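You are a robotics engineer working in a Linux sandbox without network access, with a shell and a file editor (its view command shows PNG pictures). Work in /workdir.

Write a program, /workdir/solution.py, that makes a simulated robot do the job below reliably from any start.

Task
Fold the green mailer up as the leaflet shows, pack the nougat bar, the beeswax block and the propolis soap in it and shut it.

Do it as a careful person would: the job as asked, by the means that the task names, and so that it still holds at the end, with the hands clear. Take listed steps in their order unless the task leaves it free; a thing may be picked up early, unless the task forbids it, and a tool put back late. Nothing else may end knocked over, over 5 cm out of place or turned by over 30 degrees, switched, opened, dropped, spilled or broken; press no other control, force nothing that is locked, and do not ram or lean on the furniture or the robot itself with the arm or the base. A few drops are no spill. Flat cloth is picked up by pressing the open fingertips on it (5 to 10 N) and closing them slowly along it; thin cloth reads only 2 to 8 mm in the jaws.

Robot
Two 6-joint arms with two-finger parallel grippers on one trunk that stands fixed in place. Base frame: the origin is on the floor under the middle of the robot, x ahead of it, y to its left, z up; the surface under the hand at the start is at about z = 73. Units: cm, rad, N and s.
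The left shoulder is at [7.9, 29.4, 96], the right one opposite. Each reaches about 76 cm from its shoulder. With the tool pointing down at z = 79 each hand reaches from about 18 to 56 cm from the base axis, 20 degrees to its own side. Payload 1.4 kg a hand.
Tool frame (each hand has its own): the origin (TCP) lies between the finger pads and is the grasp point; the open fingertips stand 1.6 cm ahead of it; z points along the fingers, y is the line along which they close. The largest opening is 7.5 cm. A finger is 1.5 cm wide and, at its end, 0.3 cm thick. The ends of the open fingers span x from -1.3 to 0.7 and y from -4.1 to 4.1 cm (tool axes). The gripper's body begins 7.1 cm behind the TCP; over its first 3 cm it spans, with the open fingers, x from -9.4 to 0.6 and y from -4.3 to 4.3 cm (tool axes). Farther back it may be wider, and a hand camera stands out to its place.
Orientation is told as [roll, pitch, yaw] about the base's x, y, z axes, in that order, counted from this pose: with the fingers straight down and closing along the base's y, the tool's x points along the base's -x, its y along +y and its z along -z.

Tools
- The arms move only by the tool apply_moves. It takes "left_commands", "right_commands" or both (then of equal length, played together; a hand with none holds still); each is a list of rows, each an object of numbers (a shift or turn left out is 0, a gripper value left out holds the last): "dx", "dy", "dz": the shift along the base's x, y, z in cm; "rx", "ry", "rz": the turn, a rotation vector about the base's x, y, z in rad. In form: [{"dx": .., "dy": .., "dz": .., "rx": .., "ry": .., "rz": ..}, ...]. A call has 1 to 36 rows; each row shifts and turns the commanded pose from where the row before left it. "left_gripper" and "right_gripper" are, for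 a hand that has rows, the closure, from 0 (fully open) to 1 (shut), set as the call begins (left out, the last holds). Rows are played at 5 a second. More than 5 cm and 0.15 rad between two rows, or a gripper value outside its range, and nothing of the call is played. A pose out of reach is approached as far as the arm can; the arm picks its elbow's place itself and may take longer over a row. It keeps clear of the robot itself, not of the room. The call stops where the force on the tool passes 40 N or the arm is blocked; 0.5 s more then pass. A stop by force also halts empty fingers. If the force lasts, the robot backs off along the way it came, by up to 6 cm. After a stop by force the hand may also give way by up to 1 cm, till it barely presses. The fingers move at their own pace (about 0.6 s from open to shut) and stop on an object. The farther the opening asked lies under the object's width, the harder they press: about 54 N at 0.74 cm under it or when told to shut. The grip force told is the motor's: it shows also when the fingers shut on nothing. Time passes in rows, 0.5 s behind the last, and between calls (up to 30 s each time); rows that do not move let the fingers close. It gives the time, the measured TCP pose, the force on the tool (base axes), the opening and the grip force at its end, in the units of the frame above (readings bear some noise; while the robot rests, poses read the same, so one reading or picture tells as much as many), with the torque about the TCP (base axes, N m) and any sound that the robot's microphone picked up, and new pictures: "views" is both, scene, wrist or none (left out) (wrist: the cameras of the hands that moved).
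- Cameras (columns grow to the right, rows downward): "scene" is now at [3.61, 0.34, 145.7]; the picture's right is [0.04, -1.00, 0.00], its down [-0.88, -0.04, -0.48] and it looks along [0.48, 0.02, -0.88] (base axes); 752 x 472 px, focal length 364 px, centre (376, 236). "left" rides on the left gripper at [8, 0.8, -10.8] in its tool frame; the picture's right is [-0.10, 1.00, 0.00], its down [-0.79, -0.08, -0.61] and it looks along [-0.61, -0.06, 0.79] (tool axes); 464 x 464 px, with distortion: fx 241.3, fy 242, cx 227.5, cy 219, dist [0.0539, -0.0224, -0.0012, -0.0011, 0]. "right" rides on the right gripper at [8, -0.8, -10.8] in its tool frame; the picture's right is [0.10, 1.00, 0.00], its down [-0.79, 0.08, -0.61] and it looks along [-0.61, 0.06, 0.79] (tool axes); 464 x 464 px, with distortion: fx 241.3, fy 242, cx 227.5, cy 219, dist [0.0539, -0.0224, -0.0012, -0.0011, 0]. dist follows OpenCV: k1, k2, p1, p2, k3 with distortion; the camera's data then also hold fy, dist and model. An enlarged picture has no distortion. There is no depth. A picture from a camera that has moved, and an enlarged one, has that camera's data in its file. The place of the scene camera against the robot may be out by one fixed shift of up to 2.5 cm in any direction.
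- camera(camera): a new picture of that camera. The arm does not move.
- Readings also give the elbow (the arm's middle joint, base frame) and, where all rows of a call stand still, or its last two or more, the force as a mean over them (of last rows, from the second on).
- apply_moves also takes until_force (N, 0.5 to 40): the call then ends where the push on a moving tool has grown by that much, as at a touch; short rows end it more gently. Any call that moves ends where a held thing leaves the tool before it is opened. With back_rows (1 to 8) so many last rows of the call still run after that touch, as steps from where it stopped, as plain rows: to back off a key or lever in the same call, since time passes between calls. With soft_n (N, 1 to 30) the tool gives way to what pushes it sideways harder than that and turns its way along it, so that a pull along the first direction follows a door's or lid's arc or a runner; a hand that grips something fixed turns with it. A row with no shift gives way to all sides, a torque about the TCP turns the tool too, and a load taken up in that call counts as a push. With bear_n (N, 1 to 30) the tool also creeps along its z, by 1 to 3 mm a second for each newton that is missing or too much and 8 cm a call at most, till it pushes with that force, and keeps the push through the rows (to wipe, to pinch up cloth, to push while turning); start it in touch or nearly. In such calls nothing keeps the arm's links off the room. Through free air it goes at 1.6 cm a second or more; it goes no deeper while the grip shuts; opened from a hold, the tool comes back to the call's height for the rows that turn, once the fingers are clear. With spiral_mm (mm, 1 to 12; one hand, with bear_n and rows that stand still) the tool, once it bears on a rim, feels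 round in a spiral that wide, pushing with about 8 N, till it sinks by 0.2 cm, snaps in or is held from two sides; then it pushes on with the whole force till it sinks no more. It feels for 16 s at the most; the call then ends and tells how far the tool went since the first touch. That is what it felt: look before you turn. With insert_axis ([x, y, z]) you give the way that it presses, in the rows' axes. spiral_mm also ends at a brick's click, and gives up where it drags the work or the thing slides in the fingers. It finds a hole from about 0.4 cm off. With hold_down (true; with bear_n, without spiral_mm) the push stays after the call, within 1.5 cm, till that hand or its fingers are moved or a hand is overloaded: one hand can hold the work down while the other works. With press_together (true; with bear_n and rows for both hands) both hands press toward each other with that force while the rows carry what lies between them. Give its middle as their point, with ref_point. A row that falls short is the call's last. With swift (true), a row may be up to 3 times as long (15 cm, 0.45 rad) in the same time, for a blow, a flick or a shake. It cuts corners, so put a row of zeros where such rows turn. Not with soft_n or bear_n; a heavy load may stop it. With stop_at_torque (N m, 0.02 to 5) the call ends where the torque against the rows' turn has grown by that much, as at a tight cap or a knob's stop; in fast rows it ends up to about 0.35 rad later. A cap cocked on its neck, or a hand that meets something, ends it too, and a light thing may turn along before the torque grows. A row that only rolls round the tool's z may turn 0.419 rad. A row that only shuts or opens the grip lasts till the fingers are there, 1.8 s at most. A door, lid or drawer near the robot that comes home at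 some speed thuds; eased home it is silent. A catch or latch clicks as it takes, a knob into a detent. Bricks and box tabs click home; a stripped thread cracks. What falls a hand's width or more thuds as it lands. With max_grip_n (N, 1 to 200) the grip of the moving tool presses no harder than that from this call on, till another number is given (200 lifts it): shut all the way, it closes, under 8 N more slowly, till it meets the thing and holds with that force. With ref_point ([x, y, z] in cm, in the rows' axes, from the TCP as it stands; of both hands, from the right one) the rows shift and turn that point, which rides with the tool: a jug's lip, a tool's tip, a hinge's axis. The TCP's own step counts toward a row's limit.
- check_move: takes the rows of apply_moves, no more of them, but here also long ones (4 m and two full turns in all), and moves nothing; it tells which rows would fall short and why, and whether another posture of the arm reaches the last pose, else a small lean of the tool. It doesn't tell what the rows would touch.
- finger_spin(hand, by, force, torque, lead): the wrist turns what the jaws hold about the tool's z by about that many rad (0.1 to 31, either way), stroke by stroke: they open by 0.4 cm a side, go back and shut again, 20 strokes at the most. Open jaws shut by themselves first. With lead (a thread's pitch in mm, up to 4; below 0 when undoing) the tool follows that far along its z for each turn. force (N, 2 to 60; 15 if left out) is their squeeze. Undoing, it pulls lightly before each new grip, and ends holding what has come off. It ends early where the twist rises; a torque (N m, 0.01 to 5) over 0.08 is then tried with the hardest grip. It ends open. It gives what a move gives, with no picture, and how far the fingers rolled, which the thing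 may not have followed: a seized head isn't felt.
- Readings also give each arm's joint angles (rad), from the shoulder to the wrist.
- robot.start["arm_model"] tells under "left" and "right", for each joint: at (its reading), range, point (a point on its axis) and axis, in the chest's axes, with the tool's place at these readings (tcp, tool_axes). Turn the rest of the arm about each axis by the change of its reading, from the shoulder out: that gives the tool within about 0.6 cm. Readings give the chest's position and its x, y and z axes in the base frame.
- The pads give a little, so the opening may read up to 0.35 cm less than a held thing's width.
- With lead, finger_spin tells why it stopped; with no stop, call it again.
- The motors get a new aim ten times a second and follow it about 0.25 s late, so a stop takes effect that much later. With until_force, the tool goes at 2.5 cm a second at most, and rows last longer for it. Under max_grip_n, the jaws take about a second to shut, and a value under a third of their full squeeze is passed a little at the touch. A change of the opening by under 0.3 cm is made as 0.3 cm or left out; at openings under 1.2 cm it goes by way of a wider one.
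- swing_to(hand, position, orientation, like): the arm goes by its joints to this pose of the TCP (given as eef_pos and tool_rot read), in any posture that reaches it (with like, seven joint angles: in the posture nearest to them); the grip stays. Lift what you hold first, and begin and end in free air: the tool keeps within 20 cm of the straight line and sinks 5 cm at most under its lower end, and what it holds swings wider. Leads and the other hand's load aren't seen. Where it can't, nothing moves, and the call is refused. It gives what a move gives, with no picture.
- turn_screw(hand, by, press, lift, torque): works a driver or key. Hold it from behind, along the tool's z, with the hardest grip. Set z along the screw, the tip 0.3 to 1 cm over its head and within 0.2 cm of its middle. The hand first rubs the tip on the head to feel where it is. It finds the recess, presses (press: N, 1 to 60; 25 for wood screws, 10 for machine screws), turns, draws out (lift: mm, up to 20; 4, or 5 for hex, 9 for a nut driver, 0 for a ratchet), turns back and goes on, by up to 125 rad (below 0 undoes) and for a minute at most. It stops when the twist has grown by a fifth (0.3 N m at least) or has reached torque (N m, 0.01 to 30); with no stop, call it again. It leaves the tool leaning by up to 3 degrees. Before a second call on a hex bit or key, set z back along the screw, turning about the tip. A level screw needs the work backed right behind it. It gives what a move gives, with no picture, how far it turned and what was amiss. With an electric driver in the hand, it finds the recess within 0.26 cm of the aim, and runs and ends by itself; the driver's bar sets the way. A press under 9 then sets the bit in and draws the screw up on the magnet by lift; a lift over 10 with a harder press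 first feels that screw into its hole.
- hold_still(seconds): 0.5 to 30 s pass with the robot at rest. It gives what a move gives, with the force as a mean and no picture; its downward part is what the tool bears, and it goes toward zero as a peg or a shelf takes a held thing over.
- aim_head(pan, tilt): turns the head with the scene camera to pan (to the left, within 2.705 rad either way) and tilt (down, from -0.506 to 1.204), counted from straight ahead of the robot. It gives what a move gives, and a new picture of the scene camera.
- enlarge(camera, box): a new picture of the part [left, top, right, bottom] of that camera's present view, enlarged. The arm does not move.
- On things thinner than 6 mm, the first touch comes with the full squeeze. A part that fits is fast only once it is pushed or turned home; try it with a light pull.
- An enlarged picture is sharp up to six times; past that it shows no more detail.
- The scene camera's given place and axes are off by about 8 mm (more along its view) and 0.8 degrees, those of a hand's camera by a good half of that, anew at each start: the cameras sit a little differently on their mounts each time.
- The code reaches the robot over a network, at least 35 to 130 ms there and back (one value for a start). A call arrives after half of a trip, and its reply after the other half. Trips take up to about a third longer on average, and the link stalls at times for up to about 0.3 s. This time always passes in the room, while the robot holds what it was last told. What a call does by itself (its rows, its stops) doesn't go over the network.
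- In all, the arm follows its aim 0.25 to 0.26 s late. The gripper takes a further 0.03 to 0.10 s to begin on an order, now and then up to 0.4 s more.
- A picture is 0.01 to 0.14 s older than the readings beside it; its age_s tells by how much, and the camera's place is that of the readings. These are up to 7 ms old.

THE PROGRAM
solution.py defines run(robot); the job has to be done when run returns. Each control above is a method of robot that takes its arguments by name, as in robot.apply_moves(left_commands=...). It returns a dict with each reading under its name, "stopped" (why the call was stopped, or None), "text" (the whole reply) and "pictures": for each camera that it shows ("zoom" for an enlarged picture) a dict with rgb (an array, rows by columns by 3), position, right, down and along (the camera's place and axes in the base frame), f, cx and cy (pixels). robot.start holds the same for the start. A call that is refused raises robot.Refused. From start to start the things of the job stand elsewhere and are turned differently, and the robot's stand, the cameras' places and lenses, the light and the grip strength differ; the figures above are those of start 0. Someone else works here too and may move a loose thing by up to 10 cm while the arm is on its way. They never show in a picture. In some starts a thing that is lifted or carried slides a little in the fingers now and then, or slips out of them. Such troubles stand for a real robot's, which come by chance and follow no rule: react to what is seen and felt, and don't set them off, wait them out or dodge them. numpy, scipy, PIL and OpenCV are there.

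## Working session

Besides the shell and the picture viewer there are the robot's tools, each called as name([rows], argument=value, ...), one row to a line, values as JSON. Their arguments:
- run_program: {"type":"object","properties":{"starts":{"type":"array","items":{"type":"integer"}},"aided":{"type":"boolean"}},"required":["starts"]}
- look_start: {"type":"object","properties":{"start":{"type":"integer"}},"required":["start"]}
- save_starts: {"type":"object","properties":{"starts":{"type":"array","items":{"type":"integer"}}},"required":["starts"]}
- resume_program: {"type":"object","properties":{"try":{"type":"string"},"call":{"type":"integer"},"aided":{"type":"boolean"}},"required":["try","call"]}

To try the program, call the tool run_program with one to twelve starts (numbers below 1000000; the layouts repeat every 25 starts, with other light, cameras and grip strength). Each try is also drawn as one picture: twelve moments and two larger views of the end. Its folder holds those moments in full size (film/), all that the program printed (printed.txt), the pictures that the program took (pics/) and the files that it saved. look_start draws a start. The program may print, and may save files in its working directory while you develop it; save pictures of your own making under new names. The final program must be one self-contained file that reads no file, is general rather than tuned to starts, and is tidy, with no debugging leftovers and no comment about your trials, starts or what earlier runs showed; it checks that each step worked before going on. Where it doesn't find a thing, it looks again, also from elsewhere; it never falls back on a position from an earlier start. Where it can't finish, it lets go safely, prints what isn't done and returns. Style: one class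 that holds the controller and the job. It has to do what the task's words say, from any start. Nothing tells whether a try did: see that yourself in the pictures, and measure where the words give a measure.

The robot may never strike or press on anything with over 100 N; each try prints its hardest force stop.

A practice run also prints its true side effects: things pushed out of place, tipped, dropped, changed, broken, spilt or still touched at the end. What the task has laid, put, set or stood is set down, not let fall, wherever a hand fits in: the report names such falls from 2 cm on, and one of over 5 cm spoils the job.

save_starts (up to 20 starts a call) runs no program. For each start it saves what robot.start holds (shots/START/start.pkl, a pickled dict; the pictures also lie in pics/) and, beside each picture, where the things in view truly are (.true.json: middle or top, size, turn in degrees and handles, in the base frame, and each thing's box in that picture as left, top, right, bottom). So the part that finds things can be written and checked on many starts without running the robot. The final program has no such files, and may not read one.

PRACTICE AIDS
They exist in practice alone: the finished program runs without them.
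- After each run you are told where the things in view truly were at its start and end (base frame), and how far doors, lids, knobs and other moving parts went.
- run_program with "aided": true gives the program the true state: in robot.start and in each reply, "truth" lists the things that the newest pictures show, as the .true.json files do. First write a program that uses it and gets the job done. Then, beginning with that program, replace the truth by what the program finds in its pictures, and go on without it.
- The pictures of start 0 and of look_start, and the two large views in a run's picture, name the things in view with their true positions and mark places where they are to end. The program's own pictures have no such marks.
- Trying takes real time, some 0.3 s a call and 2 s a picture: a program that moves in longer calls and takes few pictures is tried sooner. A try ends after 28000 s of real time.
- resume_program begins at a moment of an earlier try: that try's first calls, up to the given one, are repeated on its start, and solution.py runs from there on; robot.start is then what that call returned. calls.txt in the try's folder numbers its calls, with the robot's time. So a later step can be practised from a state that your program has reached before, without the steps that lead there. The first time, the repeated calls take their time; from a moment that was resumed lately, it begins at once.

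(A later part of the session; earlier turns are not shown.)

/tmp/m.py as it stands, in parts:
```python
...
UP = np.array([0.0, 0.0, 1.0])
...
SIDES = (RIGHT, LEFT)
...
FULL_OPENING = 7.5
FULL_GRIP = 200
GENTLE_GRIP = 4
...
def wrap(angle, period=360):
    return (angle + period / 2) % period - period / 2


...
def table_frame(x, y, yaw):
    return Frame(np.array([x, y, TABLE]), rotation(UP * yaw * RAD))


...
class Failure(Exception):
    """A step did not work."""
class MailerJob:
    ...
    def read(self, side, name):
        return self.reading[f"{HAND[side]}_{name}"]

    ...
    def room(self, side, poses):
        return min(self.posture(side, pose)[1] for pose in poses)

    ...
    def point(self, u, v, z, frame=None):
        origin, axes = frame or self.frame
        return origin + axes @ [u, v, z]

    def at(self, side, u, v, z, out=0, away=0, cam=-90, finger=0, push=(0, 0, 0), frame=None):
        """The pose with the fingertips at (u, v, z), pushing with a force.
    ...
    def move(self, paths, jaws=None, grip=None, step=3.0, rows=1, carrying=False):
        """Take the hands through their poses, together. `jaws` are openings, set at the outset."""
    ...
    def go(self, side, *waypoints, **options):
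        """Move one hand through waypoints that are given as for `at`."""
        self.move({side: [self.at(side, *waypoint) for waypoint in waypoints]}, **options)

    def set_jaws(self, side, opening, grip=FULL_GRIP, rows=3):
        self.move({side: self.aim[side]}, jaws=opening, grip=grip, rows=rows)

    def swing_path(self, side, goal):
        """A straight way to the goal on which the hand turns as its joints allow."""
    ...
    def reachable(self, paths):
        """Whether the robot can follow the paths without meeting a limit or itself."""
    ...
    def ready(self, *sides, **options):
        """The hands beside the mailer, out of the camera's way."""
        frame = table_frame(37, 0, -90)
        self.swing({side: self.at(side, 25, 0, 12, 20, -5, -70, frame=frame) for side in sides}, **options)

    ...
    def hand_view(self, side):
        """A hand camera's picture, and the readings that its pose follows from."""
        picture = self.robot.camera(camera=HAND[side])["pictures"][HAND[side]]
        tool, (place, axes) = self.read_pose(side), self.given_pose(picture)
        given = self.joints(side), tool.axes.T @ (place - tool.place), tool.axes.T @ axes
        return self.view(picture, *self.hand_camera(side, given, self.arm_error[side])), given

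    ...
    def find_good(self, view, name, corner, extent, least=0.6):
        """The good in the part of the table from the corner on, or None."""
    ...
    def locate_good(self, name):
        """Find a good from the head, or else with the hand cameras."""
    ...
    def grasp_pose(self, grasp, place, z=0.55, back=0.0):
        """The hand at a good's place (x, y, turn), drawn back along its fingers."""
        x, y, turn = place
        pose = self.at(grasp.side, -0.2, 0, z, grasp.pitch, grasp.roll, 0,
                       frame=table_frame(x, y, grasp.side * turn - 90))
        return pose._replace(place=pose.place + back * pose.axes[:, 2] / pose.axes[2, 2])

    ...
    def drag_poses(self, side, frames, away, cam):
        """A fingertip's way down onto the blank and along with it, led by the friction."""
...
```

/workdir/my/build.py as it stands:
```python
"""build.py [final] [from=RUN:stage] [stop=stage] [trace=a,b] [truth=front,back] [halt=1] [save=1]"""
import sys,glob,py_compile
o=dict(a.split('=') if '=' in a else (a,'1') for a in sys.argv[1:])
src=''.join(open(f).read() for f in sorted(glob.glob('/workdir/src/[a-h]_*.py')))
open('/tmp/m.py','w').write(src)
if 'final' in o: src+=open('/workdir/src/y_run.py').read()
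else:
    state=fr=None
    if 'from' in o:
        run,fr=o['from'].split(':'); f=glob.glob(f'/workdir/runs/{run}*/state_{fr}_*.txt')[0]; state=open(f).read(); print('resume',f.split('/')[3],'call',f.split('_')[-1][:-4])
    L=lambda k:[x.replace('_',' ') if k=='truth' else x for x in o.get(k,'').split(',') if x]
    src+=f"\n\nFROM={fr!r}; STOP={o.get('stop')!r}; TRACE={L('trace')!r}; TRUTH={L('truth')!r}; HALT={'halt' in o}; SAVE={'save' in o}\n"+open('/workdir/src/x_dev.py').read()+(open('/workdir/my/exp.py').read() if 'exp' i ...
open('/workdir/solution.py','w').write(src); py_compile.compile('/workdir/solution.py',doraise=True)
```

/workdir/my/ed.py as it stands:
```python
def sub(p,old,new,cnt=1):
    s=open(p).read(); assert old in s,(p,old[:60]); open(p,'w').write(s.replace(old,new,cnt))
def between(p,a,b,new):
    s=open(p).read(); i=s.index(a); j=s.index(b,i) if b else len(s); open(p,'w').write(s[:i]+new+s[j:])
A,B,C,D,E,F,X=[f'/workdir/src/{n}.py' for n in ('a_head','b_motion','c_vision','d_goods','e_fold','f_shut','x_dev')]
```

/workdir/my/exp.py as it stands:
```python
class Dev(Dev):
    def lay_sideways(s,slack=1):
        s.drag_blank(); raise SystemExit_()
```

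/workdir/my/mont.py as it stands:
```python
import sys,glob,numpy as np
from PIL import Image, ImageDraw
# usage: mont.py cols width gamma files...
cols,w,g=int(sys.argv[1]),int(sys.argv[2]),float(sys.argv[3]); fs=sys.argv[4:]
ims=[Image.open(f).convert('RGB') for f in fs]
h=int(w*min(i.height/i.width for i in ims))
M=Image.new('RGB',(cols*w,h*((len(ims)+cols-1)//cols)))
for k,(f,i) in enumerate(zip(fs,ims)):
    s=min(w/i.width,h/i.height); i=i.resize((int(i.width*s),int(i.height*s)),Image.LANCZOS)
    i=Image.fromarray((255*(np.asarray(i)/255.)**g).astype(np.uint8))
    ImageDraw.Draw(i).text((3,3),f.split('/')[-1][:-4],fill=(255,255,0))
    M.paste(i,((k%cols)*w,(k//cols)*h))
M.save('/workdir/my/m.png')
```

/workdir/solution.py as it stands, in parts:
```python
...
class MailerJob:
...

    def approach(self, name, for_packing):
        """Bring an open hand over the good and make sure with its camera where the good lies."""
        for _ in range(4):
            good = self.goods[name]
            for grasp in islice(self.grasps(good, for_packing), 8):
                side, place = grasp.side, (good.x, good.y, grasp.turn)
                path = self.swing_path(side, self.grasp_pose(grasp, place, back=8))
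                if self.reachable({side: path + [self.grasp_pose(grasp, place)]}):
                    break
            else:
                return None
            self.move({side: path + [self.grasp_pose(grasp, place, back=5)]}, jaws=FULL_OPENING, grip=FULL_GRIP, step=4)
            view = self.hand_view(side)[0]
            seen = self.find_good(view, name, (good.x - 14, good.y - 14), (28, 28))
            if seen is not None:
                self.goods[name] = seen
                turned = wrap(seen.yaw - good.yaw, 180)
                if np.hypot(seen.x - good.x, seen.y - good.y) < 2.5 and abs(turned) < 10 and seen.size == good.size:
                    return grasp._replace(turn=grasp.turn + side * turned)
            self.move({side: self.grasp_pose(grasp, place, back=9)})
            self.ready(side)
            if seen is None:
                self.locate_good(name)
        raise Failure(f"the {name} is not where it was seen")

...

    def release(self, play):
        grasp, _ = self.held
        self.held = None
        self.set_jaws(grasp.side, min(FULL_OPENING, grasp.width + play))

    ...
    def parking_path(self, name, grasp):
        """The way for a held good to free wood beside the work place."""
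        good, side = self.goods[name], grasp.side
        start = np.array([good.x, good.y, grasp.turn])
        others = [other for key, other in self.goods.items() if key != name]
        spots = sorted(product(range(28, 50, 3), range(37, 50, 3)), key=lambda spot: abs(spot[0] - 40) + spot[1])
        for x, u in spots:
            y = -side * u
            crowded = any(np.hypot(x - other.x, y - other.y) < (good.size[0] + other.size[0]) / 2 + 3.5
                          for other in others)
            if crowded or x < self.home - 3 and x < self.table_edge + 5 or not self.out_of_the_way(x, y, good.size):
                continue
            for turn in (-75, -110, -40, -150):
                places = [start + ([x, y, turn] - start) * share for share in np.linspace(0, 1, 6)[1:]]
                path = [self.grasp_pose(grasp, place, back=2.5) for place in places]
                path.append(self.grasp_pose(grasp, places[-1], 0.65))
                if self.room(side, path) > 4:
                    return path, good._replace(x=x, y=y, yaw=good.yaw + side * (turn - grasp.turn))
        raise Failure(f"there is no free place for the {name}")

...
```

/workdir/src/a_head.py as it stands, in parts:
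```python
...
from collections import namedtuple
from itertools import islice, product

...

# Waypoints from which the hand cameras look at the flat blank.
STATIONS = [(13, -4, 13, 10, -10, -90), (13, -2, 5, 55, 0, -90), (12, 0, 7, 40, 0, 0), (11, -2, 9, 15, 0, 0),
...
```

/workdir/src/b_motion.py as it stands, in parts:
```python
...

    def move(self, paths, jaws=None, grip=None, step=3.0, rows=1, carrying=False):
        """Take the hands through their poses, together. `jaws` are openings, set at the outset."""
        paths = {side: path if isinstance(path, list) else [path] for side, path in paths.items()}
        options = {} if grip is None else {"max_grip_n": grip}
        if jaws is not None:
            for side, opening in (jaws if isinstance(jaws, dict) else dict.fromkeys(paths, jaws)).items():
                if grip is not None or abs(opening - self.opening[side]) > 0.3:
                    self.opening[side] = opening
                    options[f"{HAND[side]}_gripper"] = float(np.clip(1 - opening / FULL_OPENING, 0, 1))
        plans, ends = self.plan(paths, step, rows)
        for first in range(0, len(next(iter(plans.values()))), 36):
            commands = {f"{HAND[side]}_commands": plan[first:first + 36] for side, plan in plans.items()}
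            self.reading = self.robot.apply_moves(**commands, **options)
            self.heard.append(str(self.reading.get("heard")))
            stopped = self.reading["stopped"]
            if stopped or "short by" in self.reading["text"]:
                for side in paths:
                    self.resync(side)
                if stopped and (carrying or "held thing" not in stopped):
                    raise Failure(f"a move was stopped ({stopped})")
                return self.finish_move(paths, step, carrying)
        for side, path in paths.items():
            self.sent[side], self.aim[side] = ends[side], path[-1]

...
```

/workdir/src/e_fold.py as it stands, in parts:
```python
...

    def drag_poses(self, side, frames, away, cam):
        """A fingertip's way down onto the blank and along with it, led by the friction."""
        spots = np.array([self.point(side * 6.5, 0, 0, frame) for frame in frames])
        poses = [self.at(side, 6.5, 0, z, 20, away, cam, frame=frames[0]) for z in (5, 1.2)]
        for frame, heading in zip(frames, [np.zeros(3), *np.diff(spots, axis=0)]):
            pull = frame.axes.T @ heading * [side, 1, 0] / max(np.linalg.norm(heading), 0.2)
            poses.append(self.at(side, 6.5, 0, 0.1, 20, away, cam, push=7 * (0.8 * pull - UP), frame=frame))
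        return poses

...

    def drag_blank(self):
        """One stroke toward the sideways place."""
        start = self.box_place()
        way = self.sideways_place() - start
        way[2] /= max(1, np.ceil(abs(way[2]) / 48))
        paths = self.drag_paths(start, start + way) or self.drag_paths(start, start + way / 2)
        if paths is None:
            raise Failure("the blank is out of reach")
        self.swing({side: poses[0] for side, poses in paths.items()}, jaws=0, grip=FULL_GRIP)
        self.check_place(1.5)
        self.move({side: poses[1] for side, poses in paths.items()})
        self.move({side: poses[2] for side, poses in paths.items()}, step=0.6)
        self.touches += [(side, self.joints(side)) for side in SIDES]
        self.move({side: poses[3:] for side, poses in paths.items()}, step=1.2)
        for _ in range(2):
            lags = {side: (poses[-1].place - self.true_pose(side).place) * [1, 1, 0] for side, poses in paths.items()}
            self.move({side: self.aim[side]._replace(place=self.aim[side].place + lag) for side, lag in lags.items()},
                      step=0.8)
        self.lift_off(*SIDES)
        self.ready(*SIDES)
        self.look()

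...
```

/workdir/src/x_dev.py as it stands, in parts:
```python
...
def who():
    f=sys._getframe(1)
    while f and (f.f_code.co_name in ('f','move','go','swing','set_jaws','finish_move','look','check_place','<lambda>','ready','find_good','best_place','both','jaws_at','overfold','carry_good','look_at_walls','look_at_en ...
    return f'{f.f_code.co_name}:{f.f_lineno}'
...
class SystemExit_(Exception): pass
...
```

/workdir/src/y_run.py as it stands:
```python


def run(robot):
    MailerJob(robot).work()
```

```bash
cd /workdir; cut -c1-200 runs/097*/log.txt | head -14
```

```text
== lay_sideways call 64 t 0
  66 drag_blank:1036 r[5.4,-1.2,5.3] e[-0.2,0.2,0.3] F[0,-1,2] w0.0 l[5.4,5.3,5.1] e[-0.1,-0.0,0.1] F[3,-3,1] w0.0
 L67 drag_blank:1037 [37.5,-0.4,-78.4] 0.99 d[-0.5,0.2,0.6]
  68 drag_blank:1038 r[5.3,-1.2,1.4] e[-0.2,0.2,0.2] F[1,0,2] w0.0 l[5.2,5.5,1.3] e[-0.3,0.1,0.1] F[0,0,1] w0.0
  69 drag_blank:1039 r[5.9,-1.7,0.1] e[0.3,-0.3,0.0] F[2,0,11] w0.0 l[5.7,5.2,0.2] e[0.1,-0.2,0.1] F[4,-3,11] w0.0
  70 drag_blank:1041 r[4.7,4.2,0.2] e[-0.3,0.6,0.1] F[0,2,6] w0.0 l[7.4,1.7,0.2] e[-0.5,-0.0,0.1] F[0,3,10] w0.0
  71 drag_blank:1044 r[4.8,4.2,0.2] e[-0.4,1.1,0.1] F[1,4,6] w0.0 l[7.5,1.1,0.2] e[-0.8,-0.6,0.1] F[-1,3,7] w0.0
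  72 drag_blank:1044 r[4.9,4.2,0.2] e[-0.6,1.6,0.1] F[0,2,8] w0.0 l[7.9,1.0,0.2] e[-0.7,-1.2,0.1] F[-2,1,8] w0.0
  74 drag_blank:1047 r[23.7,-5.2,12.0] e[-0.3,0.2,-0.0] F[0,1,-1] w0.0 l[24.8,4.8,12.0] e[-0.2,0.2,0.0] F[-1,1,1] w0.0
 L75 drag_blank:1048 [37.5,-0.2,-72.5] 0.99 d[-0.5,0.2,0.5]
END 75 99.9 5
Lfe=0 Lbe=0 Lo=0 Lt=0 Li=-0 Lw=0 Rfe=0 Rbe=0 Ro=0 Rt=-0 Ri=-0
```

```bash
cd /workdir; grep -E "^ G|LET" runs/096_start105/log.txt | cut -c1-110 | head -28; echo; grep -E "^ G|LET|STOP" runs/096_start124/log.txt | cut -c1-100 | sed -n 4,16p; echo; sed -n '/== recal/,$p' runs/096_start118/log.txt | cut -c1-210
```

```text
 G26 locate_good:822 nou [23.4,32.3,109.0]  d[-0.7,0.2,-1.0] 
 G27 locate_good:822 bee [37.8,32.3,14.0]  d[-0.6,0.2,-3.0] 
 G28 locate_good:822 pro None  [19.1,-16.4,73.9] 
 G30 locate_good:825 pro None  [19.1,-16.4,73.9] 
 G32 locate_good:830 pro [18.3,-16.6,-1.0]  d[-0.8,-0.2,-1.0] 
 G36 approach:873 bee [37.7,32.4,17.0]  d[-0.7,0.3,0.0] 
 G48 approach:873 nou [23.2,32.3,110.0]  d[-0.9,0.2,0.0] 
 LET GO 56 Failure('a hand did not get where it should')
 G67 locate_good:822 nou [23.2,32.5,111.0]  d[-0.7,0.2,0.0] 
 G70 approach:873 nou [23.0,32.4,111.0]  d[-0.8,0.1,0.0] 
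 LET GO 72 Failure('a move was stopped (stopped in row 3 (left hand): the force on the tool passed its limit a
 G79 locate_good:822 nou [21.4,26.8,112.0]  d[-0.7,0.2,0.0] 
 G88 approach:873 nou [21.2,26.8,113.0]  d[-0.9,0.2,1.0] 
 G104 approach:873 pro None  [19.1,-16.4,73.9] 
 G107 locate_good:822 pro None  [19.1,-16.4,73.9] 
 G109 locate_good:825 pro None  [19.1,-16.4,73.9] 
 G111 locate_good:830 pro [18.4,-16.6,-1.0]  d[-0.7,-0.2,-1.0] 
 G119 approach:873 pro None  [19.1,-16.4,73.9] 
 G122 locate_good:822 pro None  [19.1,-16.4,73.9] 
 G124 locate_good:825 pro None  [19.1,-16.4,73.9] 
 G126 locate_good:830 pro [18.3,-16.7,-1.0]  d[-0.8,-0.3,-1.0] 
 G134 approach:873 pro None  [19.1,-16.4,73.9] 
 G137 locate_good:822 pro None  [19.1,-16.4,73.9] 
 G139 locate_good:825 pro None  [19.1,-16.4,73.9] 
 G141 locate_good:830 pro [18.3,-16.8,1.0]  d[-0.8,-0.4,1.0] 
 G148 approach:873 pro None  [19.1,-16.4,73.9] 
 G151 locate_good:822 pro None  [19.1,-16.4,73.9] 
 G153 locate_good:825 pro None  [19.1,-16.4,73.9] 

 G31 approach:873 pro [30.0,-32.0,82.0]  d[-0.1,-0.3,1.0] 
 G43 approach:873 nou [32.4,23.6,61.0]  d[0.1,0.0,1.0] 
  STOP 47 take:895 stopped in row 2 (left hand): the held thing left the tool; the commanded pose is
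 LET GO 47 Failure('a move was stopped (stopped in row 2 (left hand): the held thing left the tool; 
 G55 locate_good:822 nou [32.5,23.2,61.0]  d[0.2,-0.2,1.0] 
 G58 approach:873 nou [32.3,23.2,60.0]  d[0.0,-0.2,0.0] 
 G76 approach:873 bee [20.9,15.0,66.0]  d[-0.0,-0.3,-1.0] 
  STOP 77 take:889 None ["row 1 (row 1: the arm would meet the robot's body; short by 1.8 cm and 0.0
 LET GO 174 Failure('a step did not work after several tries')

== recalibrate call 103 t 140.0
 L104 calibrate:795 [39.3,-0.0,4.7] 1.00 d[0.4,0.7,0.7]
 L122 calibrate:807 [39.3,-0.0,4.7] 1.00 d[0.4,0.7,0.7]
 cal 11 1.6s [1.2,-0.8,0.8,-4.0,1.5,-0.6] [-0.7,-0.6,0.4,2.6,1.6,-0.0] touch [0.16,0.11,0.07,0.11]
== fold_ends call 122 t 159.5
 L127 fold_front_wall:1108 [39.1,-0.1,4.7] 1.00 d[0.2,0.6,0.7]
 L152 fold_front_wall:1121 [39.1,-0.1,4.7] 0.99 d[0.2,0.6,0.7] F=72/72 B=16/16
 L160 fold_back_wall:1135 [39.1,-0.2,4.6] 0.99 d[0.2,0.5,0.6] B=16/16
 L170 fold_back_wall:1146 [39.0,-0.2,4.6] 0.99 d[0.1,0.5,0.6] F=73/72 B=68/68 L=-14/-15
== face_front call 170 t 237.9
 L178 turn_box:1182 [38.6,-0.0,-54.4] 0.99 d[0.3,0.7,0.6]
 L186 turn_box:1182 [38.6,-0.2,-89.4] 0.99 d[0.2,0.5,0.6]
 L188 face_front:1188 [38.6,-0.2,-89.6] 0.99 d[0.2,0.5,0.4]
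== fold_ears_and_sides call 188 t 269.5
 L193 take_front_wall:1216 [38.8,-0.3,-89.3] 0.99 d[0.2,0.6,0.7] t1
 L203 fold_ears:1245 [38.8,0.2,-88.4] 0.99 d[0.1,0.6,0.6] B=60/61 Rfe=71/70
 L207 fold:1285 [38.8,0.2,-88.5] 1.00 d[0.1,0.6,0.5] Lfe=1/-1 Lbe=-0/-1 Lo=1/1 Rfe=70/70 Rbe=64/64 Ro=1/0
 L212 take_front_wall:1216 [38.9,0.4,-88.7] 0.99 d[0.2,0.6,0.3] t1
 L222 fold_ears:1245 [39.1,-0.1,-89.6] 1.00 d[0.2,0.6,0.4] B=58/60 Lfe=72/72
 L229 raise_side:1260 [39.2,-0.1,-90.0] 0.99 d[0.2,0.6,0.0] Lo=41/40
 L233 fold:1285 [39.1,-0.1,-89.8] 1.00 d[0.1,0.6,0.2] Lfe=72/72 Lbe=66/66 Lo=41/40 Rfe=70/70 Rbe=64/64 Ro=2/1
 L238 take_front_wall:1216 [39.3,-0.2,-89.8] 0.99 d[0.2,0.6,0.2]
 L245 raise_side:1260 [39.6,0.0,-89.0] 0.99 d[0.3,0.6,1.0] Ro=38/38
 L249 fold:1285 [39.5,0.0,-89.1] 0.99 d[0.2,0.6,0.9] Lfe=72/71 Lbe=66/66 Lo=40/40 Rfe=70/70 Rbe=64/64 Ro=38/38
== lock_sides call 249 t 374.8
 L254 take_front_wall:1216 [39.7,-0.1,-88.7] 1.00 d[0.2,0.6,1.3] t1
 L276 square_walls:1329 [40.1,-0.1,-87.3] 0.94 d[0.2,0.6,0.7] t2 F=90/91 B=86/87 Lo(40/24)
 LET GO 307 Failure('the right side wall did not click')
END 313 467.5 5
Lfe=72 Lbe=66 Lo=24 Lt=1 Li=1 Lw=0 Rfe=70 Rbe=51 Ro=21 Rt=31 Ri=-1
```

```bash
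cd /workdir; ls runs/096_start105/pics | grep png | sed -n '25,40p' | tr '\n' ' '; python my/mont.py 4 345 1 runs/096_start105/pics/{032_right,104_right}.png runs/096_start124/pics/076_left.png runs/096_start118/pics/276_zoom.png
```

```text
035_right.png 040_left.png 054_left.png 078_scene.png 081_left.png 092_scene.png 101_left.png 120_right.png 124_scene.png 126_scene.png 128_right.png 137_right.png 140_scene.png 142_scene.png 144_right.png 153_right.png Traceback (most recent call last):
  File "/workdir/my/mont.py", line 5, in <module>
    ims=[Image.open(f).convert('RGB') for f in fs]
         ~~~~~~~~~~^^^
    fp = builtins.open(filename, "rb")
FileNotFoundError: [Errno 2] No such file or directory: 'runs/096_start105/pics/032_right.png'
```

View /workdir/my/m.png

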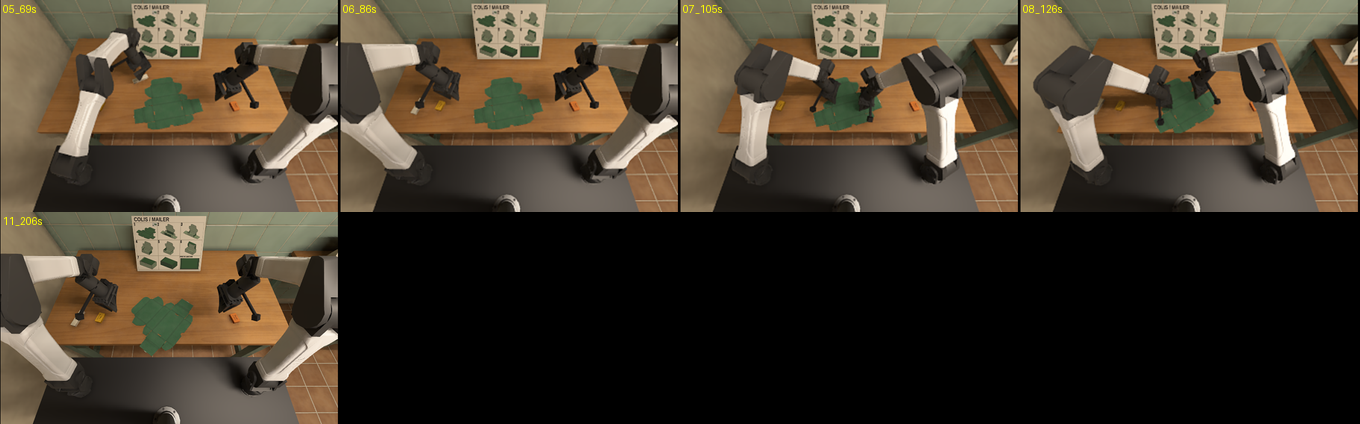

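```bash
cd /workdir; ls runs/096_start118/pics | grep zoom.png | tail -3 | tr '\n' ' '; ls runs/096_start124/pics | grep left.png | tail -2; python my/mont.py 4 345 1 runs/096_start105/pics/{035_right,120_right}.png $(ls runs/096_start124/pics/*left.png | tail -1) $(ls runs/096_start118/pics/*zoom.png | tail -1)
```

```text
286_zoom.png 292_zoom.png 315_zoom.png 068_left.png
089_left.png
```

View /workdir/my/m.png

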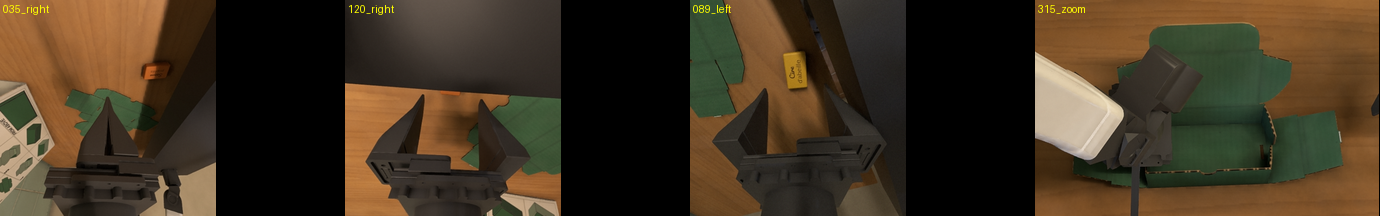

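```bash
cd /workdir; python - <<'EOF'
exec(open('my/ed.py').read())
sub(A,'''# Waypoints from which''','''# Spots on small panels: under a fingertip these slide and turn more easily than large ones.
DRAG_SPOTS = [(side * u, v, 0) for side in SIDES
              for u, v in ((9.8, -6.8), (9.8, 6.8), (11, 0), (16, 0), (9.1, 14.8), (4.8, 20.4))]

# Waypoints from which''')
sub(A,'from itertools import islice, product','from itertools import islice, permutations, product')
between(E,'    def drag_poses','    def drag_blank','''    def drag_poses(self, side, track, away, cam):
        """A fingertip's way down onto the blank and along a track, led by the friction."""
        frames = [table_frame(x, y, -90) for x, y, _ in track]
        poses = [self.at(side, 0, 0, z, 20, away, cam, frame=frames[0]) for z in (5, 1.2)]
        for frame, heading in zip(frames, [np.zeros(3), *np.diff(track, axis=0)]):
            pull = frame.axes.T @ heading * [side, 1, 0] / max(np.linalg.norm(heading), 0.2)
            poses.append(self.at(side, 0, 0, 0.1, 20, away, cam, push=7 * (0.65 * pull - UP), frame=frame))
        return poses

    def drag_paths(self, start, end):
        """Paths on which two fingertips slide the blank from one place to the other, or None."""
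        frames = [table_frame(*(start + (end - start) * share)) for share in np.linspace(0, 1, 9)]
        tracks = [np.array([self.point(*spot, frame) for frame in frames]) for spot in DRAG_SPOTS]
        pairs = [pair for pair in permutations(tracks, 2) if (pair[1] - pair[0])[:, 1].min() > 12.5]

        def cost(pair):
            strain = sum(np.hypot(track[:, 0] - 40, (track[:, 1] + 12 * side) / 2).max() ** 2
                         for side, track in zip(SIDES, pair))
            return np.sqrt(strain) + 3000 / np.linalg.norm(pair[1][0] - pair[0][0]) ** 2

        for pair in sorted(pairs, key=cost)[:8]:
            paths = {}
            for side, track in zip(SIDES, pair):
                trailing = np.clip(1.5 * (track[-1, 0] - track[0, 0]) - 8, -18, 5)
                for away in (trailing, trailing - 10, trailing - 20):
                    poses = self.drag_poses(side, track, away, -45 if track[:, 0].min() < 33 else -80)
                    if self.room(side, [poses[0], poses[2], poses[-1]]) > 4:
                        paths[side] = poses
                        break
            if len(paths) == 2 and self.reachable(
                    {side: self.swing_path(side, poses[0]) + poses[2::2] for side, poses in paths.items()}):
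                return paths
        return None

''')
between(D,'    def approach','    def release','''    def choose_grasp(self, good, for_packing):
        """The best grasp that the arm can get to, if possible with room to spare toward the robot."""
        grasps = list(islice(self.grasps(good, for_packing), 8))
        for spare, grasp in product((1.5, 0), grasps):
            side, place = grasp.side, (good.x - spare, good.y, grasp.turn)
            path = self.swing_path(side, self.grasp_pose(grasp, place, back=8))
            if self.reachable({side: path + [self.grasp_pose(grasp, place, back=back) for back in (4, 0)]}):
                return grasp
        return None

    def approach(self, name, for_packing):
        """Bring an open hand over the good and make sure with its camera where the good lies."""
        def lies_as_before(seen):
            return (np.hypot(seen.x - good.x, seen.y - good.y) < 2 and abs(wrap(seen.yaw - good.yaw, 180)) < 10
                    and seen.size == good.size)

        hidden = False
        for _ in range(4):
            good = self.goods[name]
            grasp = self.choose_grasp(good, for_packing)
            if grasp is None:
                return None
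            side, place = grasp.side, (good.x, good.y, grasp.turn)
            path = self.swing_path(side, self.grasp_pose(grasp, place, back=8))
            self.move({side: path + [self.grasp_pose(grasp, place, back=4)]}, jaws=min(FULL_OPENING, grasp.width + 2.6),
                      grip=FULL_GRIP, step=4)
            seen = self.find_good(self.hand_view(side)[0], name, (good.x - 14, good.y - 14), (28, 28))
            if seen is None and hidden:
                return grasp
            if seen is not None:
                self.goods[name] = seen
                if lies_as_before(seen):
                    return grasp._replace(turn=grasp.turn + side * wrap(seen.yaw - good.yaw, 180))
            self.move({side: self.grasp_pose(grasp, place, back=9)})
            self.ready(side)
            hidden = seen is None and lies_as_before(self.locate_good(name))
        raise Failure(f"the {name} is not where it was seen")

    def take(self, name, grasp):
        """Close the hand gently on the good and lift it a little."""
        side, good = grasp.side, self.goods[name]
        place = good.x, good.y, grasp.turn
        self.move({side: [self.grasp_pose(grasp, place, back=back) for back in (3.3, 0)]}, step=1, until_force=16)
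        self.set_jaws(side, 0, GENTLE_GRIP, rows=7)
        if abs(self.read(side, "width") - grasp.width) > 0.6:
            raise Failure(f"the {name} is not squarely in the jaws")
        self.held = grasp, place
        self.move({side: self.grasp_pose(grasp, place, back=2.5)}, step=1.5, carrying=True)

''')
sub(D,'''                if self.room(side, path) > 4:
''','''                if self.room(side, path) > 4 and self.reachable({side: path}):
''')
sub(D,'''product(range(28, 50, 3), range(37, 50, 3)), key=lambda spot: abs(spot[0] - 40) + spot[1])''','''product(range(31, 50, 3), range(37, 50, 3)), key=lambda spot: abs(spot[0] - 40) + spot[1])''')
sub(B,'''    def move(self, paths, jaws=None, grip=None, step=3.0, rows=1, carrying=False):''','''    def move(self, paths, jaws=None, grip=None, step=3.0, rows=1, carrying=False, **options):''')
sub(B,'''        options = {} if grip is None else {"max_grip_n": grip}
''','''        if grip is not None:
            options["max_grip_n"] = grip
''')
sub(X,"'look_at_open_lid','attempt'","'look_at_open_lid','attempt','release'")
EOF
cat my/plan_test.py | head -40; python my/build.py from=096_start118:lock_sides halt trace=roll_side truth=right_outer,right_top,right_inner,front,back
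```

```text
import sys,pickle,json,glob,time,numpy as np
sys.path.insert(0,'/tmp'); from m import *
class R: pass
for i in map(int,sys.argv[1:] or range(25)):
    r=R(); r.start=pickle.load(open(f'shots/{i}/start.pkl','rb')); j=MailerJob(r); j.reachable=lambda p:True
    t=json.load(open(glob.glob(f'shots/{i}/pics/*scene.true.json')[0])); L=[v for v in t.values() if isinstance(v,list)][0]; d={x['name']:x for x in L}
    m=d['green mailer']; j.box.update(x=m['centre'][0],y=m['centre'][1],yaw=m['yaw'])
    j.table_edge=np.vstack(j.outlines(j.box))[:,0].min(); j.home=np.clip(j.table_edge+7.5,38.5,41.5)
    for n in GOODS: j.goods[n]=Good(*d[n]['centre'][:2],d[n]['yaw'],GOODS[n][0])
    o=f'{i:2d} h{j.home:.1f}'; t0=time.time()
    for n in sorted(GOODS,key=lambda n:-abs(j.goods[n].y)):
        g=j.goods[n]
        if j.out_of_the_way(g.x,g.y,g.size) and any(j.grasps(g,True)): o+=f' {n[:3]}:ok'; continue
        gr=next(j.grasps(g,False),None)
        if gr is None: o+=f' {n[:3]}:NOGRASP'; continue
        try: p,pk=j.parking_path(n,gr); j.goods[n]=pk; o+=f" {n[:3]}:{HAND[gr.side][0]}{gr.turn:.0f},{gr.pitch},{gr.roll}{'L' if gr.width>5 else ''}>{pk.x},{pk.y}"+('' if any(j.grasps(pk,True)) else 'NOPACK')
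        except Failure as e: o+=f' {n[:3]}:NOPARK{gr}'
    k=0
    while not j.lies_sideways() and k<6:
        s=j.box_place(); w=j.sideways_place()-s; w[2]/=max(1,np.ceil(abs(w[2])/48)); k+=1
        if j.drag_paths(s,s+w): o+=' D'
        elif j.drag_paths(s,s+w/2): o+=' d'; w/=2
        else: o+=' NODRAG'; break
        j.box.update(zip(PLACE,s+w))
    print(o,f'{time.time()-t0:.1f}s')
resume 096_start118 call 249
```

resume_program(try="096_start118", call=249, aided=true)

```text
start 118: the program ran to its end; ended at 460 s after 91 calls; force stops 0; side effects: parcel left front ear is still touched; parcel left back ear is still touched; parcel left side is still touched; picture: runs/098_start118/film.png
truly, at the start (base frame, cm): green mailer middle [47.8, -5.4, 73.1], turned 9.0 degrees; nougat bar middle [63.6, 17.9, 73.8], turned -167.0 degrees; green mailer inside top [47.7, -5.0, 73.3], turned 9.0 degrees; beeswax block middle [50.0, 23.9, 73.8], turned -156.0 degrees; propolis soap middle [42.7, -33.5, 73.9], turned 118.0 degrees; green mailer left front ear middle [38.9, -13.7, 73.1], turned to -0.0 degrees (shut 90.0, open 0.0); green mailer left wall top middle [34.4, -7.4, 73.1], turned to -0.0 degrees (shut 90.0, open 0.0); green mailer left outer wall middle [37.1, -7.0, 73.1], turned to -0.0 degrees (shut 90.0, open 0.0); green mailer left inner wall middle [31.8, -7.8, 73.1], turned to 0.0 degrees (shut 90.0, open 0.0); green mailer front wall middle [48.8, -12.4, 73.1], turned to 0.0 degrees (shut 90.0, open 0.0); green mailer left back ear middle [36.9, -0.1, 73.1], turned to 0.0 degrees (shut 90.0, open 0.0); green mailer back wall middle [46.7, 1.6, 73.1], turned to -0.0 degrees (shut 90.0, open 0.0); green mailer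 left lid wing middle [36.9, 7.1, 73.1], turned to 0.0 degrees (shut 90.0, open 0.0); green mailer right front ear middle [58.6, -10.8, 73.1], turned to -0.0 degrees (shut 90.0, open 0.0); green mailer right outer wall middle [58.4, -3.8, 73.1], turned to -0.0 degrees (shut 90.0, open 0.0); green mailer lid middle [45.7, 8.4, 73.1], turned to -0.0 degrees (shut 90.0, open 0.0)
truly, at the end (base frame, cm): green mailer middle [39.7, -0.6, 73.3], turned -89.0 degrees; green mailer inside top [40.1, -0.6, 73.4], turned -89.0 degrees; beeswax block middle [40.0, 36.0, 73.8], turned 164.0 degrees; propolis soap middle [38.7, -37.5, 73.9], turned -166.0 degrees; green mailer left front ear middle [36.9, 7.4, 75.5], turned to 89.3 degrees (shut 90.0, open 0.0); green mailer right front ear middle [37.3, -8.7, 75.3], turned to 87.5 degrees (shut 90.0, open 0.0); green mailer left outer wall middle [39.4, 10.0, 74.3], turned to 22.4 degrees (shut 90.0, open 0.0); green mailer left back ear middle [42.3, 7.5, 75.7], turned to 89.4 degrees (shut 90.0, open 0.0); green mailer right outer wall middle [39.9, -11.3, 73.7], turned to 13.6 degrees (shut 90.0, open 0.0); green mailer right back ear middle [42.9, -9.4, 75.5], turned to 63.0 degrees (shut 90.0, open 0.0); green mailer left wall top middle [39.4, 12.5, 75.3], turned to 1.3 degrees (shut 90.0, open 0.0); green mailer right wall top middle [40.0, -13.8, 74.5], turned to 30.1 degrees (shut 90.0, open 0.0); green mailer right inner wall middle [40.1, -15.8, 76.3], turned to -0.8 degrees (shut 90.0, open 0.0); green mailer left inner wall middle [39.3, 14.9, 76.5], turned to 1.3 degrees (shut 90.0, open 0.0); green mailer front wall middle [35.2, -0.7, 75.6], turned to 93.2 degrees (shut 90.0, open 0.0); green mailer right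 lid wing middle [46.4, -9.4, 82.2], turned to -1.5 degrees (shut 90.0, open 0.0)
truly, parts that move: green mailer left front ear turns from 90 (shut) to 0 (open) degrees: -0 at the start, -9.3 to 141.6 on the way, 89.3 at the end; green mailer left wall top turns from 90 (shut) to 0 (open) degrees: -0 at the start, -0 to 8.5 on the way, 1.3 at the end; green mailer left outer wall turns from 90 (shut) to 0 (open) degrees: -0 at the start, -0 to 86.4 on the way, 22.4 at the end; green mailer left inner wall turns from 90 (shut) to 0 (open) degrees: 0 at the start, 0 to 7.3 on the way, 1.3 at the end; green mailer front wall turns from 90 (shut) to 0 (open) degrees: 0 at the start, -0.1 to 139.9 on the way, 93.2 at the end; green mailer left back ear turns from 90 (shut) to 0 (open) degrees: 0 at the start, -11.4 to 132.9 on the way, 89.4 at the end; green mailer back wall turns from 90 (shut) to 0 (open) degrees: -0 at the start, -0 to 139.4 on the way, 86.8 at the end; green mailer left lid wing turns from 90 (shut) to 0 (open) degrees: 0 at the start, 0 to 0.2 on the way, 0.2 at the end
stopped: the right side wall did not click; not done: fold the mailer, pack the nougat bar, pack the beeswax block, pack the propolis soap, shut the mailer
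```

```bash
cd /workdir; cut -c1-150 runs/098*/log.txt | head -20
```

```text
== lock_sides call 249 t 0
 L254 take_front_wall:1226 [39.7,-0.1,-88.9] 1.00 d[0.2,0.6,1.1] t1
 L276 square_walls:1339 [40.0,-0.0,-88.0] 0.94 d[0.1,0.6,0.0] t1 F=91/91 B=86/87 Lo(40/22)
  278 roll_side:1355 r[8.8,0.1,7.4] e[0.3,0.1,-0.1] F[0,1,-3] w0.0 Ro=25 Rt=41 Ri=-0
  280 roll_side:1358 r[9.7,0.1,5.9] e[0.2,0.1,0.0] F[-1,-2,1] w6.0 Ro=16 Rt=30 Ri=-0
  282 roll_side:1358 r[7.1,0.4,4.8] e[0.3,0.3,0.2] F[0,2,2] w6.0 Ro=14 Rt=30 Ri=-1
  284 roll_side:1358 r[7.0,0.3,3.5] e[0.3,0.3,-0.0] F[0,4,0] w4.7 Ro=14 Rt=30 Ri=-1
  286 roll_side:1358 r[7.2,0.0,2.3] e[0.3,0.0,-0.1] F[0,0,-1] w3.6 Ro=15 Rt=30 Ri=-1 F=91
  288 roll_side:1358 r[7.2,-0.1,1.4] e[0.5,-0.1,-0.0] F[1,-3,2] w3.6 Ro=16 Rt=30 Ri=-1 F=91
  290 roll_side:1358 r[7.3,0.1,1.2] e[0.3,0.1,0.0] F[1,-3,1] w2.9 Ro=16 Rt=30 Ri=-1 F=91
  292 roll_side:1362 r[8.2,0.0,1.5] e[0.2,0.0,-0.2] F[-4,5,-4] w0.2 Ro=16 Rt=30 Ri=-1 F=91
  294 roll_side:1363 r[8.3,0.0,1.5] e[0.3,0.0,-0.2] F[-1,0,-1] w0.2 Ro=16 Rt=30 Ri=-1 F=91
  296 roll_side:1365 r[8.1,0.0,1.1] e[0.3,0.0,0.1] F[1,0,5] w0.2 Ro=16 Rt=30 Ri=-1 F=91
  298 roll_side:1365 r[8.1,0.0,1.0] e[0.2,0.0,0.5] F[1,-4,18] w0.2 Ro=16 Rt=30 Ri=-1 F=91
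  300 roll_side:1365 r[8.0,0.1,0.6] e[0.1,0.1,0.8] F[3,-5,24] w0.3 Ro=16 Rt=30 Ri=-1 F=92
  302 roll_side:1366 r[8.1,0.2,0.8] e[0.2,0.2,0.2] F[-2,1,4] w0.2 Ro=16 Rt=30 Ri=-1 F=92
  304 roll_side:1369 r[8.1,0.2,0.7] e[0.2,0.2,0.0] F[-1,1,1] w1.8 Ro=14 Rt=30 Ri=-1 F=92
  306 roll_side:1370 r[8.2,0.0,1.6] e[0.3,0.0,-0.1] F[1,0,-2] w1.8 Ro=14 Rt=30 Ri=-1 F=92
  308 roll_side:1362 r[8.2,0.1,1.6] e[0.2,0.1,-0.1] F[0,-2,0] w0.2 Ro=14 Rt=30 Ri=-1 F=92
  310 roll_side:1363 r[8.2,0.1,1.6] e[0.2,0.1,-0.1] F[-1,-1,0] w0.2 Ro=14 Rt=30 Ri=-1 F=92
```

```bash
cd /workdir; cat > my/exp.py <<'EOF'
class Dev(Dev):
    def roll_side(s,side):
        for w in ((21, 0, 10, 45), (20.5, 0, 2.5, 60), (15.5, 0, 2.2, 60), (13.8,0,4.3,60),(12, 0, 6.4, 60),(10.2,0,7,55), (8.5, 0, 7.5, 50)): s.go(side,w,jaws=0)
        raise SystemExit_()
EOF
python my/build.py from=096_start118:lock_sides halt exp trace=roll_side,right_wall,leave_wall truth=right_outer,right_top,right_front_ear,right_back_ear,front,back
```

```text
resume 096_start118 call 249
```

resume_program(try="096_start118", call=249, aided=true)

```text
start 118: the program ran to its end; ended at 426 s after 54 calls; force stops 0; side effects: parcel left front ear is still touched; parcel left back ear is still touched; parcel right inner is still touched; picture: runs/099_start118/film.png
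truly, at the start (base frame, cm): green mailer middle [47.8, -5.4, 73.1], turned 9.0 degrees; nougat bar middle [63.6, 17.9, 73.8], turned -167.0 degrees; green mailer inside top [47.7, -5.0, 73.3], turned 9.0 degrees; beeswax block middle [50.0, 23.9, 73.8], turned -156.0 degrees; propolis soap middle [42.7, -33.5, 73.9], turned 118.0 degrees; green mailer left front ear middle [38.9, -13.7, 73.1], turned to -0.0 degrees (shut 90.0, open 0.0); green mailer left wall top middle [34.4, -7.4, 73.1], turned to -0.0 degrees (shut 90.0, open 0.0); green mailer left outer wall middle [37.1, -7.0, 73.1], turned to -0.0 degrees (shut 90.0, open 0.0); green mailer left inner wall middle [31.8, -7.8, 73.1], turned to 0.0 degrees (shut 90.0, open 0.0); green mailer front wall middle [48.8, -12.4, 73.1], turned to 0.0 degrees (shut 90.0, open 0.0); green mailer left back ear middle [36.9, -0.1, 73.1], turned to 0.0 degrees (shut 90.0, open 0.0); green mailer back wall middle [46.7, 1.6, 73.1], turned to -0.0 degrees (shut 90.0, open 0.0); green mailer left lid wing middle [36.9, 7.1, 73.1], turned to 0.0 degrees (shut 90.0, open 0.0); green mailer right front ear middle [58.6, -10.8, 73.1], turned to -0.0 degrees (shut 90.0, open 0.0); green mailer right outer wall middle [58.4, -3.8, 73.1], turned to -0.0 degrees (shut 90.0, open 0.0); green mailer lid middle [45.7, 8.4, 73.1], turned to -0.0 degrees (shut 90.0, open 0.0)
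truly, at the end (base frame, cm): green mailer middle [39.9, -0.5, 73.3], turned -89.0 degrees; nougat bar middle [40.1, 47.8, 73.8], turned 165.0 degrees; green mailer inside top [40.3, -0.5, 73.5], turned -89.0 degrees; beeswax block middle [40.0, 36.0, 73.8], turned 164.0 degrees; propolis soap middle [38.7, -37.5, 73.9], turned -166.0 degrees; green mailer right inner wall middle [39.9, -9.7, 80.4], turned to 3.9 degrees (shut 90.0, open 0.0); green mailer left front ear middle [37.0, 7.4, 75.4], turned to 90.4 degrees (shut 90.0, open 0.0); green mailer left outer wall middle [39.6, 10.0, 74.3], turned to 23.9 degrees (shut 90.0, open 0.0); green mailer left back ear middle [42.5, 7.5, 75.7], turned to 90.5 degrees (shut 90.0, open 0.0); green mailer right wall top middle [40.0, -10.7, 78.0], turned to 43.4 degrees (shut 90.0, open 0.0); green mailer left wall top middle [39.5, 12.5, 75.4], turned to 1.3 degrees (shut 90.0, open 0.0); green mailer right outer wall middle [40.0, -9.9, 75.5], turned to 65.5 degrees (shut 90.0, open 0.0); green mailer right lid wing middle [46.2, -9.3, 82.6], turned to 0.1 degrees (shut 90.0, open 0.0); green mailer right back ear middle [42.8, -8.6, 75.7], turned to 85.6 degrees (shut 90.0, open 0.0); green mailer right front ear middle [37.3, -8.7, 75.4], turned to 87.6 degrees (shut 90.0, open 0.0); green mailer left inner wall middle [39.4, 14.9, 76.6], turned to 1.3 degrees (shut 90.0, open 0.0)
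truly, parts that move: green mailer left front ear turns from 90 (shut) to 0 (open) degrees: -0 at the start, -0 to 90.9 on the way, 90.4 at the end; green mailer left wall top turns from 90 (shut) to 0 (open) degrees: -0 at the start, -0 to 1.3 on the way, 1.3 at the end; green mailer left outer wall turns from 90 (shut) to 0 (open) degrees: -0 at the start, -0 to 39.9 on the way, 23.9 at the end; green mailer left inner wall turns from 90 (shut) to 0 (open) degrees: 0 at the start, 0 to 1.4 on the way, 1.3 at the end; green mailer front wall turns from 90 (shut) to 0 (open) degrees: 0 at the start, 0 to 92.9 on the way, 91 at the end; green mailer left back ear turns from 90 (shut) to 0 (open) degrees: 0 at the start, 0 to 91 on the way, 90.5 at the end; green mailer back wall turns from 90 (shut) to 0 (open) degrees: -0 at the start, -0 to 87.4 on the way, 86.8 at the end; green mailer left lid wing turns from 90 (shut) to 0 (open) degrees: 0 at the start, 0 to 0.2 on the way, 0.2 at the end
```

```bash
cd /workdir; cut -c7-150 runs/099*/log.txt | head -24
```

```text
k_sides call 249 t 0
take_front_wall:1226 [39.7,-0.1,-89.1] 0.99 d[0.2,0.6,0.9] t1
right_wall:1307 r[8.7,3.0,3.0] e[0.2,0.1,-0.1] F[-2,7,-2] w4.0 Ro=38 Rt=1 Rfe=70 Rbe=64 F=74 B=51
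right_wall:1308 r[8.2,2.9,3.1] e[0.2,-0.0,0.1] F[1,-3,1] w0.2 Ro=38 Rt=1 Rfe=70 Rbe=89 F=73 B=51
right_wall:1309 r[8.4,1.4,1.2] e[0.4,-0.1,-0.3] F[0,0,10] w0.2 Ro=38 Rt=1 Rfe=70 Rbe=89 F=73 B=87
leave_wall:1314 r[8.3,2.2,1.3] e[0.2,0.7,0.1] F[2,-3,1] w0.2 Ro=38 Rt=1 Rfe=70 Rbe=92
leave_wall:1315 r[8.2,1.9,1.3] e[0.2,0.4,0.0] F[1,-1,1] w4.0 Ro=26 Rt=1 Rfe=70 Rbe=73
leave_wall:1316 r[8.9,-1.0,6.8] e[0.4,0.1,-0.2] F[-2,3,-2] w4.0 Ro=26 Rt=1 Rfe=70 Rbe=72
right_wall:1307 r[8.8,-2.4,2.6] e[0.3,-0.1,-0.1] F[2,-2,2] w4.0 Ro=26 Rt=1 Rfe=70 Rbe=72 F=70
right_wall:1308 r[8.3,-2.3,2.6] e[0.3,0.1,-0.0] F[3,-1,1] w0.2 Ro=26 Rt=1 Rfe=89 Rbe=72 F=70
right_wall:1309 r[8.2,-1.2,1.5] e[0.2,0.3,0.0] F[2,-4,15] w0.2 Ro=18 Rt=1 Rfe=88 Rbe=72 F=93
leave_wall:1314 r[8.1,-1.2,1.8] e[0.1,-0.0,0.3] F[-2,1,11] w0.2 Ro=22 Rt=1 Rfe=89 Rbe=72 F=91
leave_wall:1315 r[8.2,-1.2,1.5] e[0.2,0.0,-0.1] F[1,-2,1] w4.0 Ro=22 Rt=1 Rfe=83 Rbe=72 F=91
leave_wall:1316 r[8.8,-3.3,6.9] e[0.2,0.2,-0.1] F[-1,3,-2] w4.0 Ro=22 Rt=1 Rfe=83 Rbe=72 F=91 B=87
square_walls:1339 [40.1,-0.1,-88.5] 0.94 d[0.2,0.6,0.5] t2 F=90/91 B=86/87 Lo(40/24)
roll_side:1789 r[21.3,0.1,10.0] e[0.3,0.1,-0.0] F[-1,-2,0] w0.0 Rt=1 F=91 B=87
roll_side:1789 r[20.9,0.1,2.5] e[0.4,0.1,0.0] F[-2,-3,1] w0.0 Ro=22 Rt=1 F=91 B=87
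roll_side:1789 r[15.9,0.0,2.1] e[0.4,0.0,-0.1] F[2,4,-2] w0.0 Ro=22 Rt=1 Rbe=72 F=91 B=87
roll_side:1789 r[14.4,0.2,3.7] e[0.6,0.1,-0.5] F[4,4,-4] w0.0 Ro=24 Rt=10 Rfe=83 Rbe=73 F=91
roll_side:1789 r[12.7,0.2,5.8] e[0.7,0.2,-0.5] F[4,5,-4] w0.0 Ro=27 Rt=46 Rfe=83 Rbe=74
roll_side:1789 r[10.7,0.1,6.8] e[0.5,0.1,-0.2] F[2,-1,2] w0.0 Ro=30 Rt=70 Rfe=84 Rbe=76
roll_side:1789 r[9.0,0.0,7.4] e[0.5,0.0,-0.1] F[1,-1,-2] w0.0 Ro=66 Rt=43 Rfe=88 Rbe=86
2 425.8 5
 Lbe=90 Lo=24 Lt=1 Li=1 Rfe=88 Rbe=86 Ro=66 Rt=43 Ri=4 Rw=0
```

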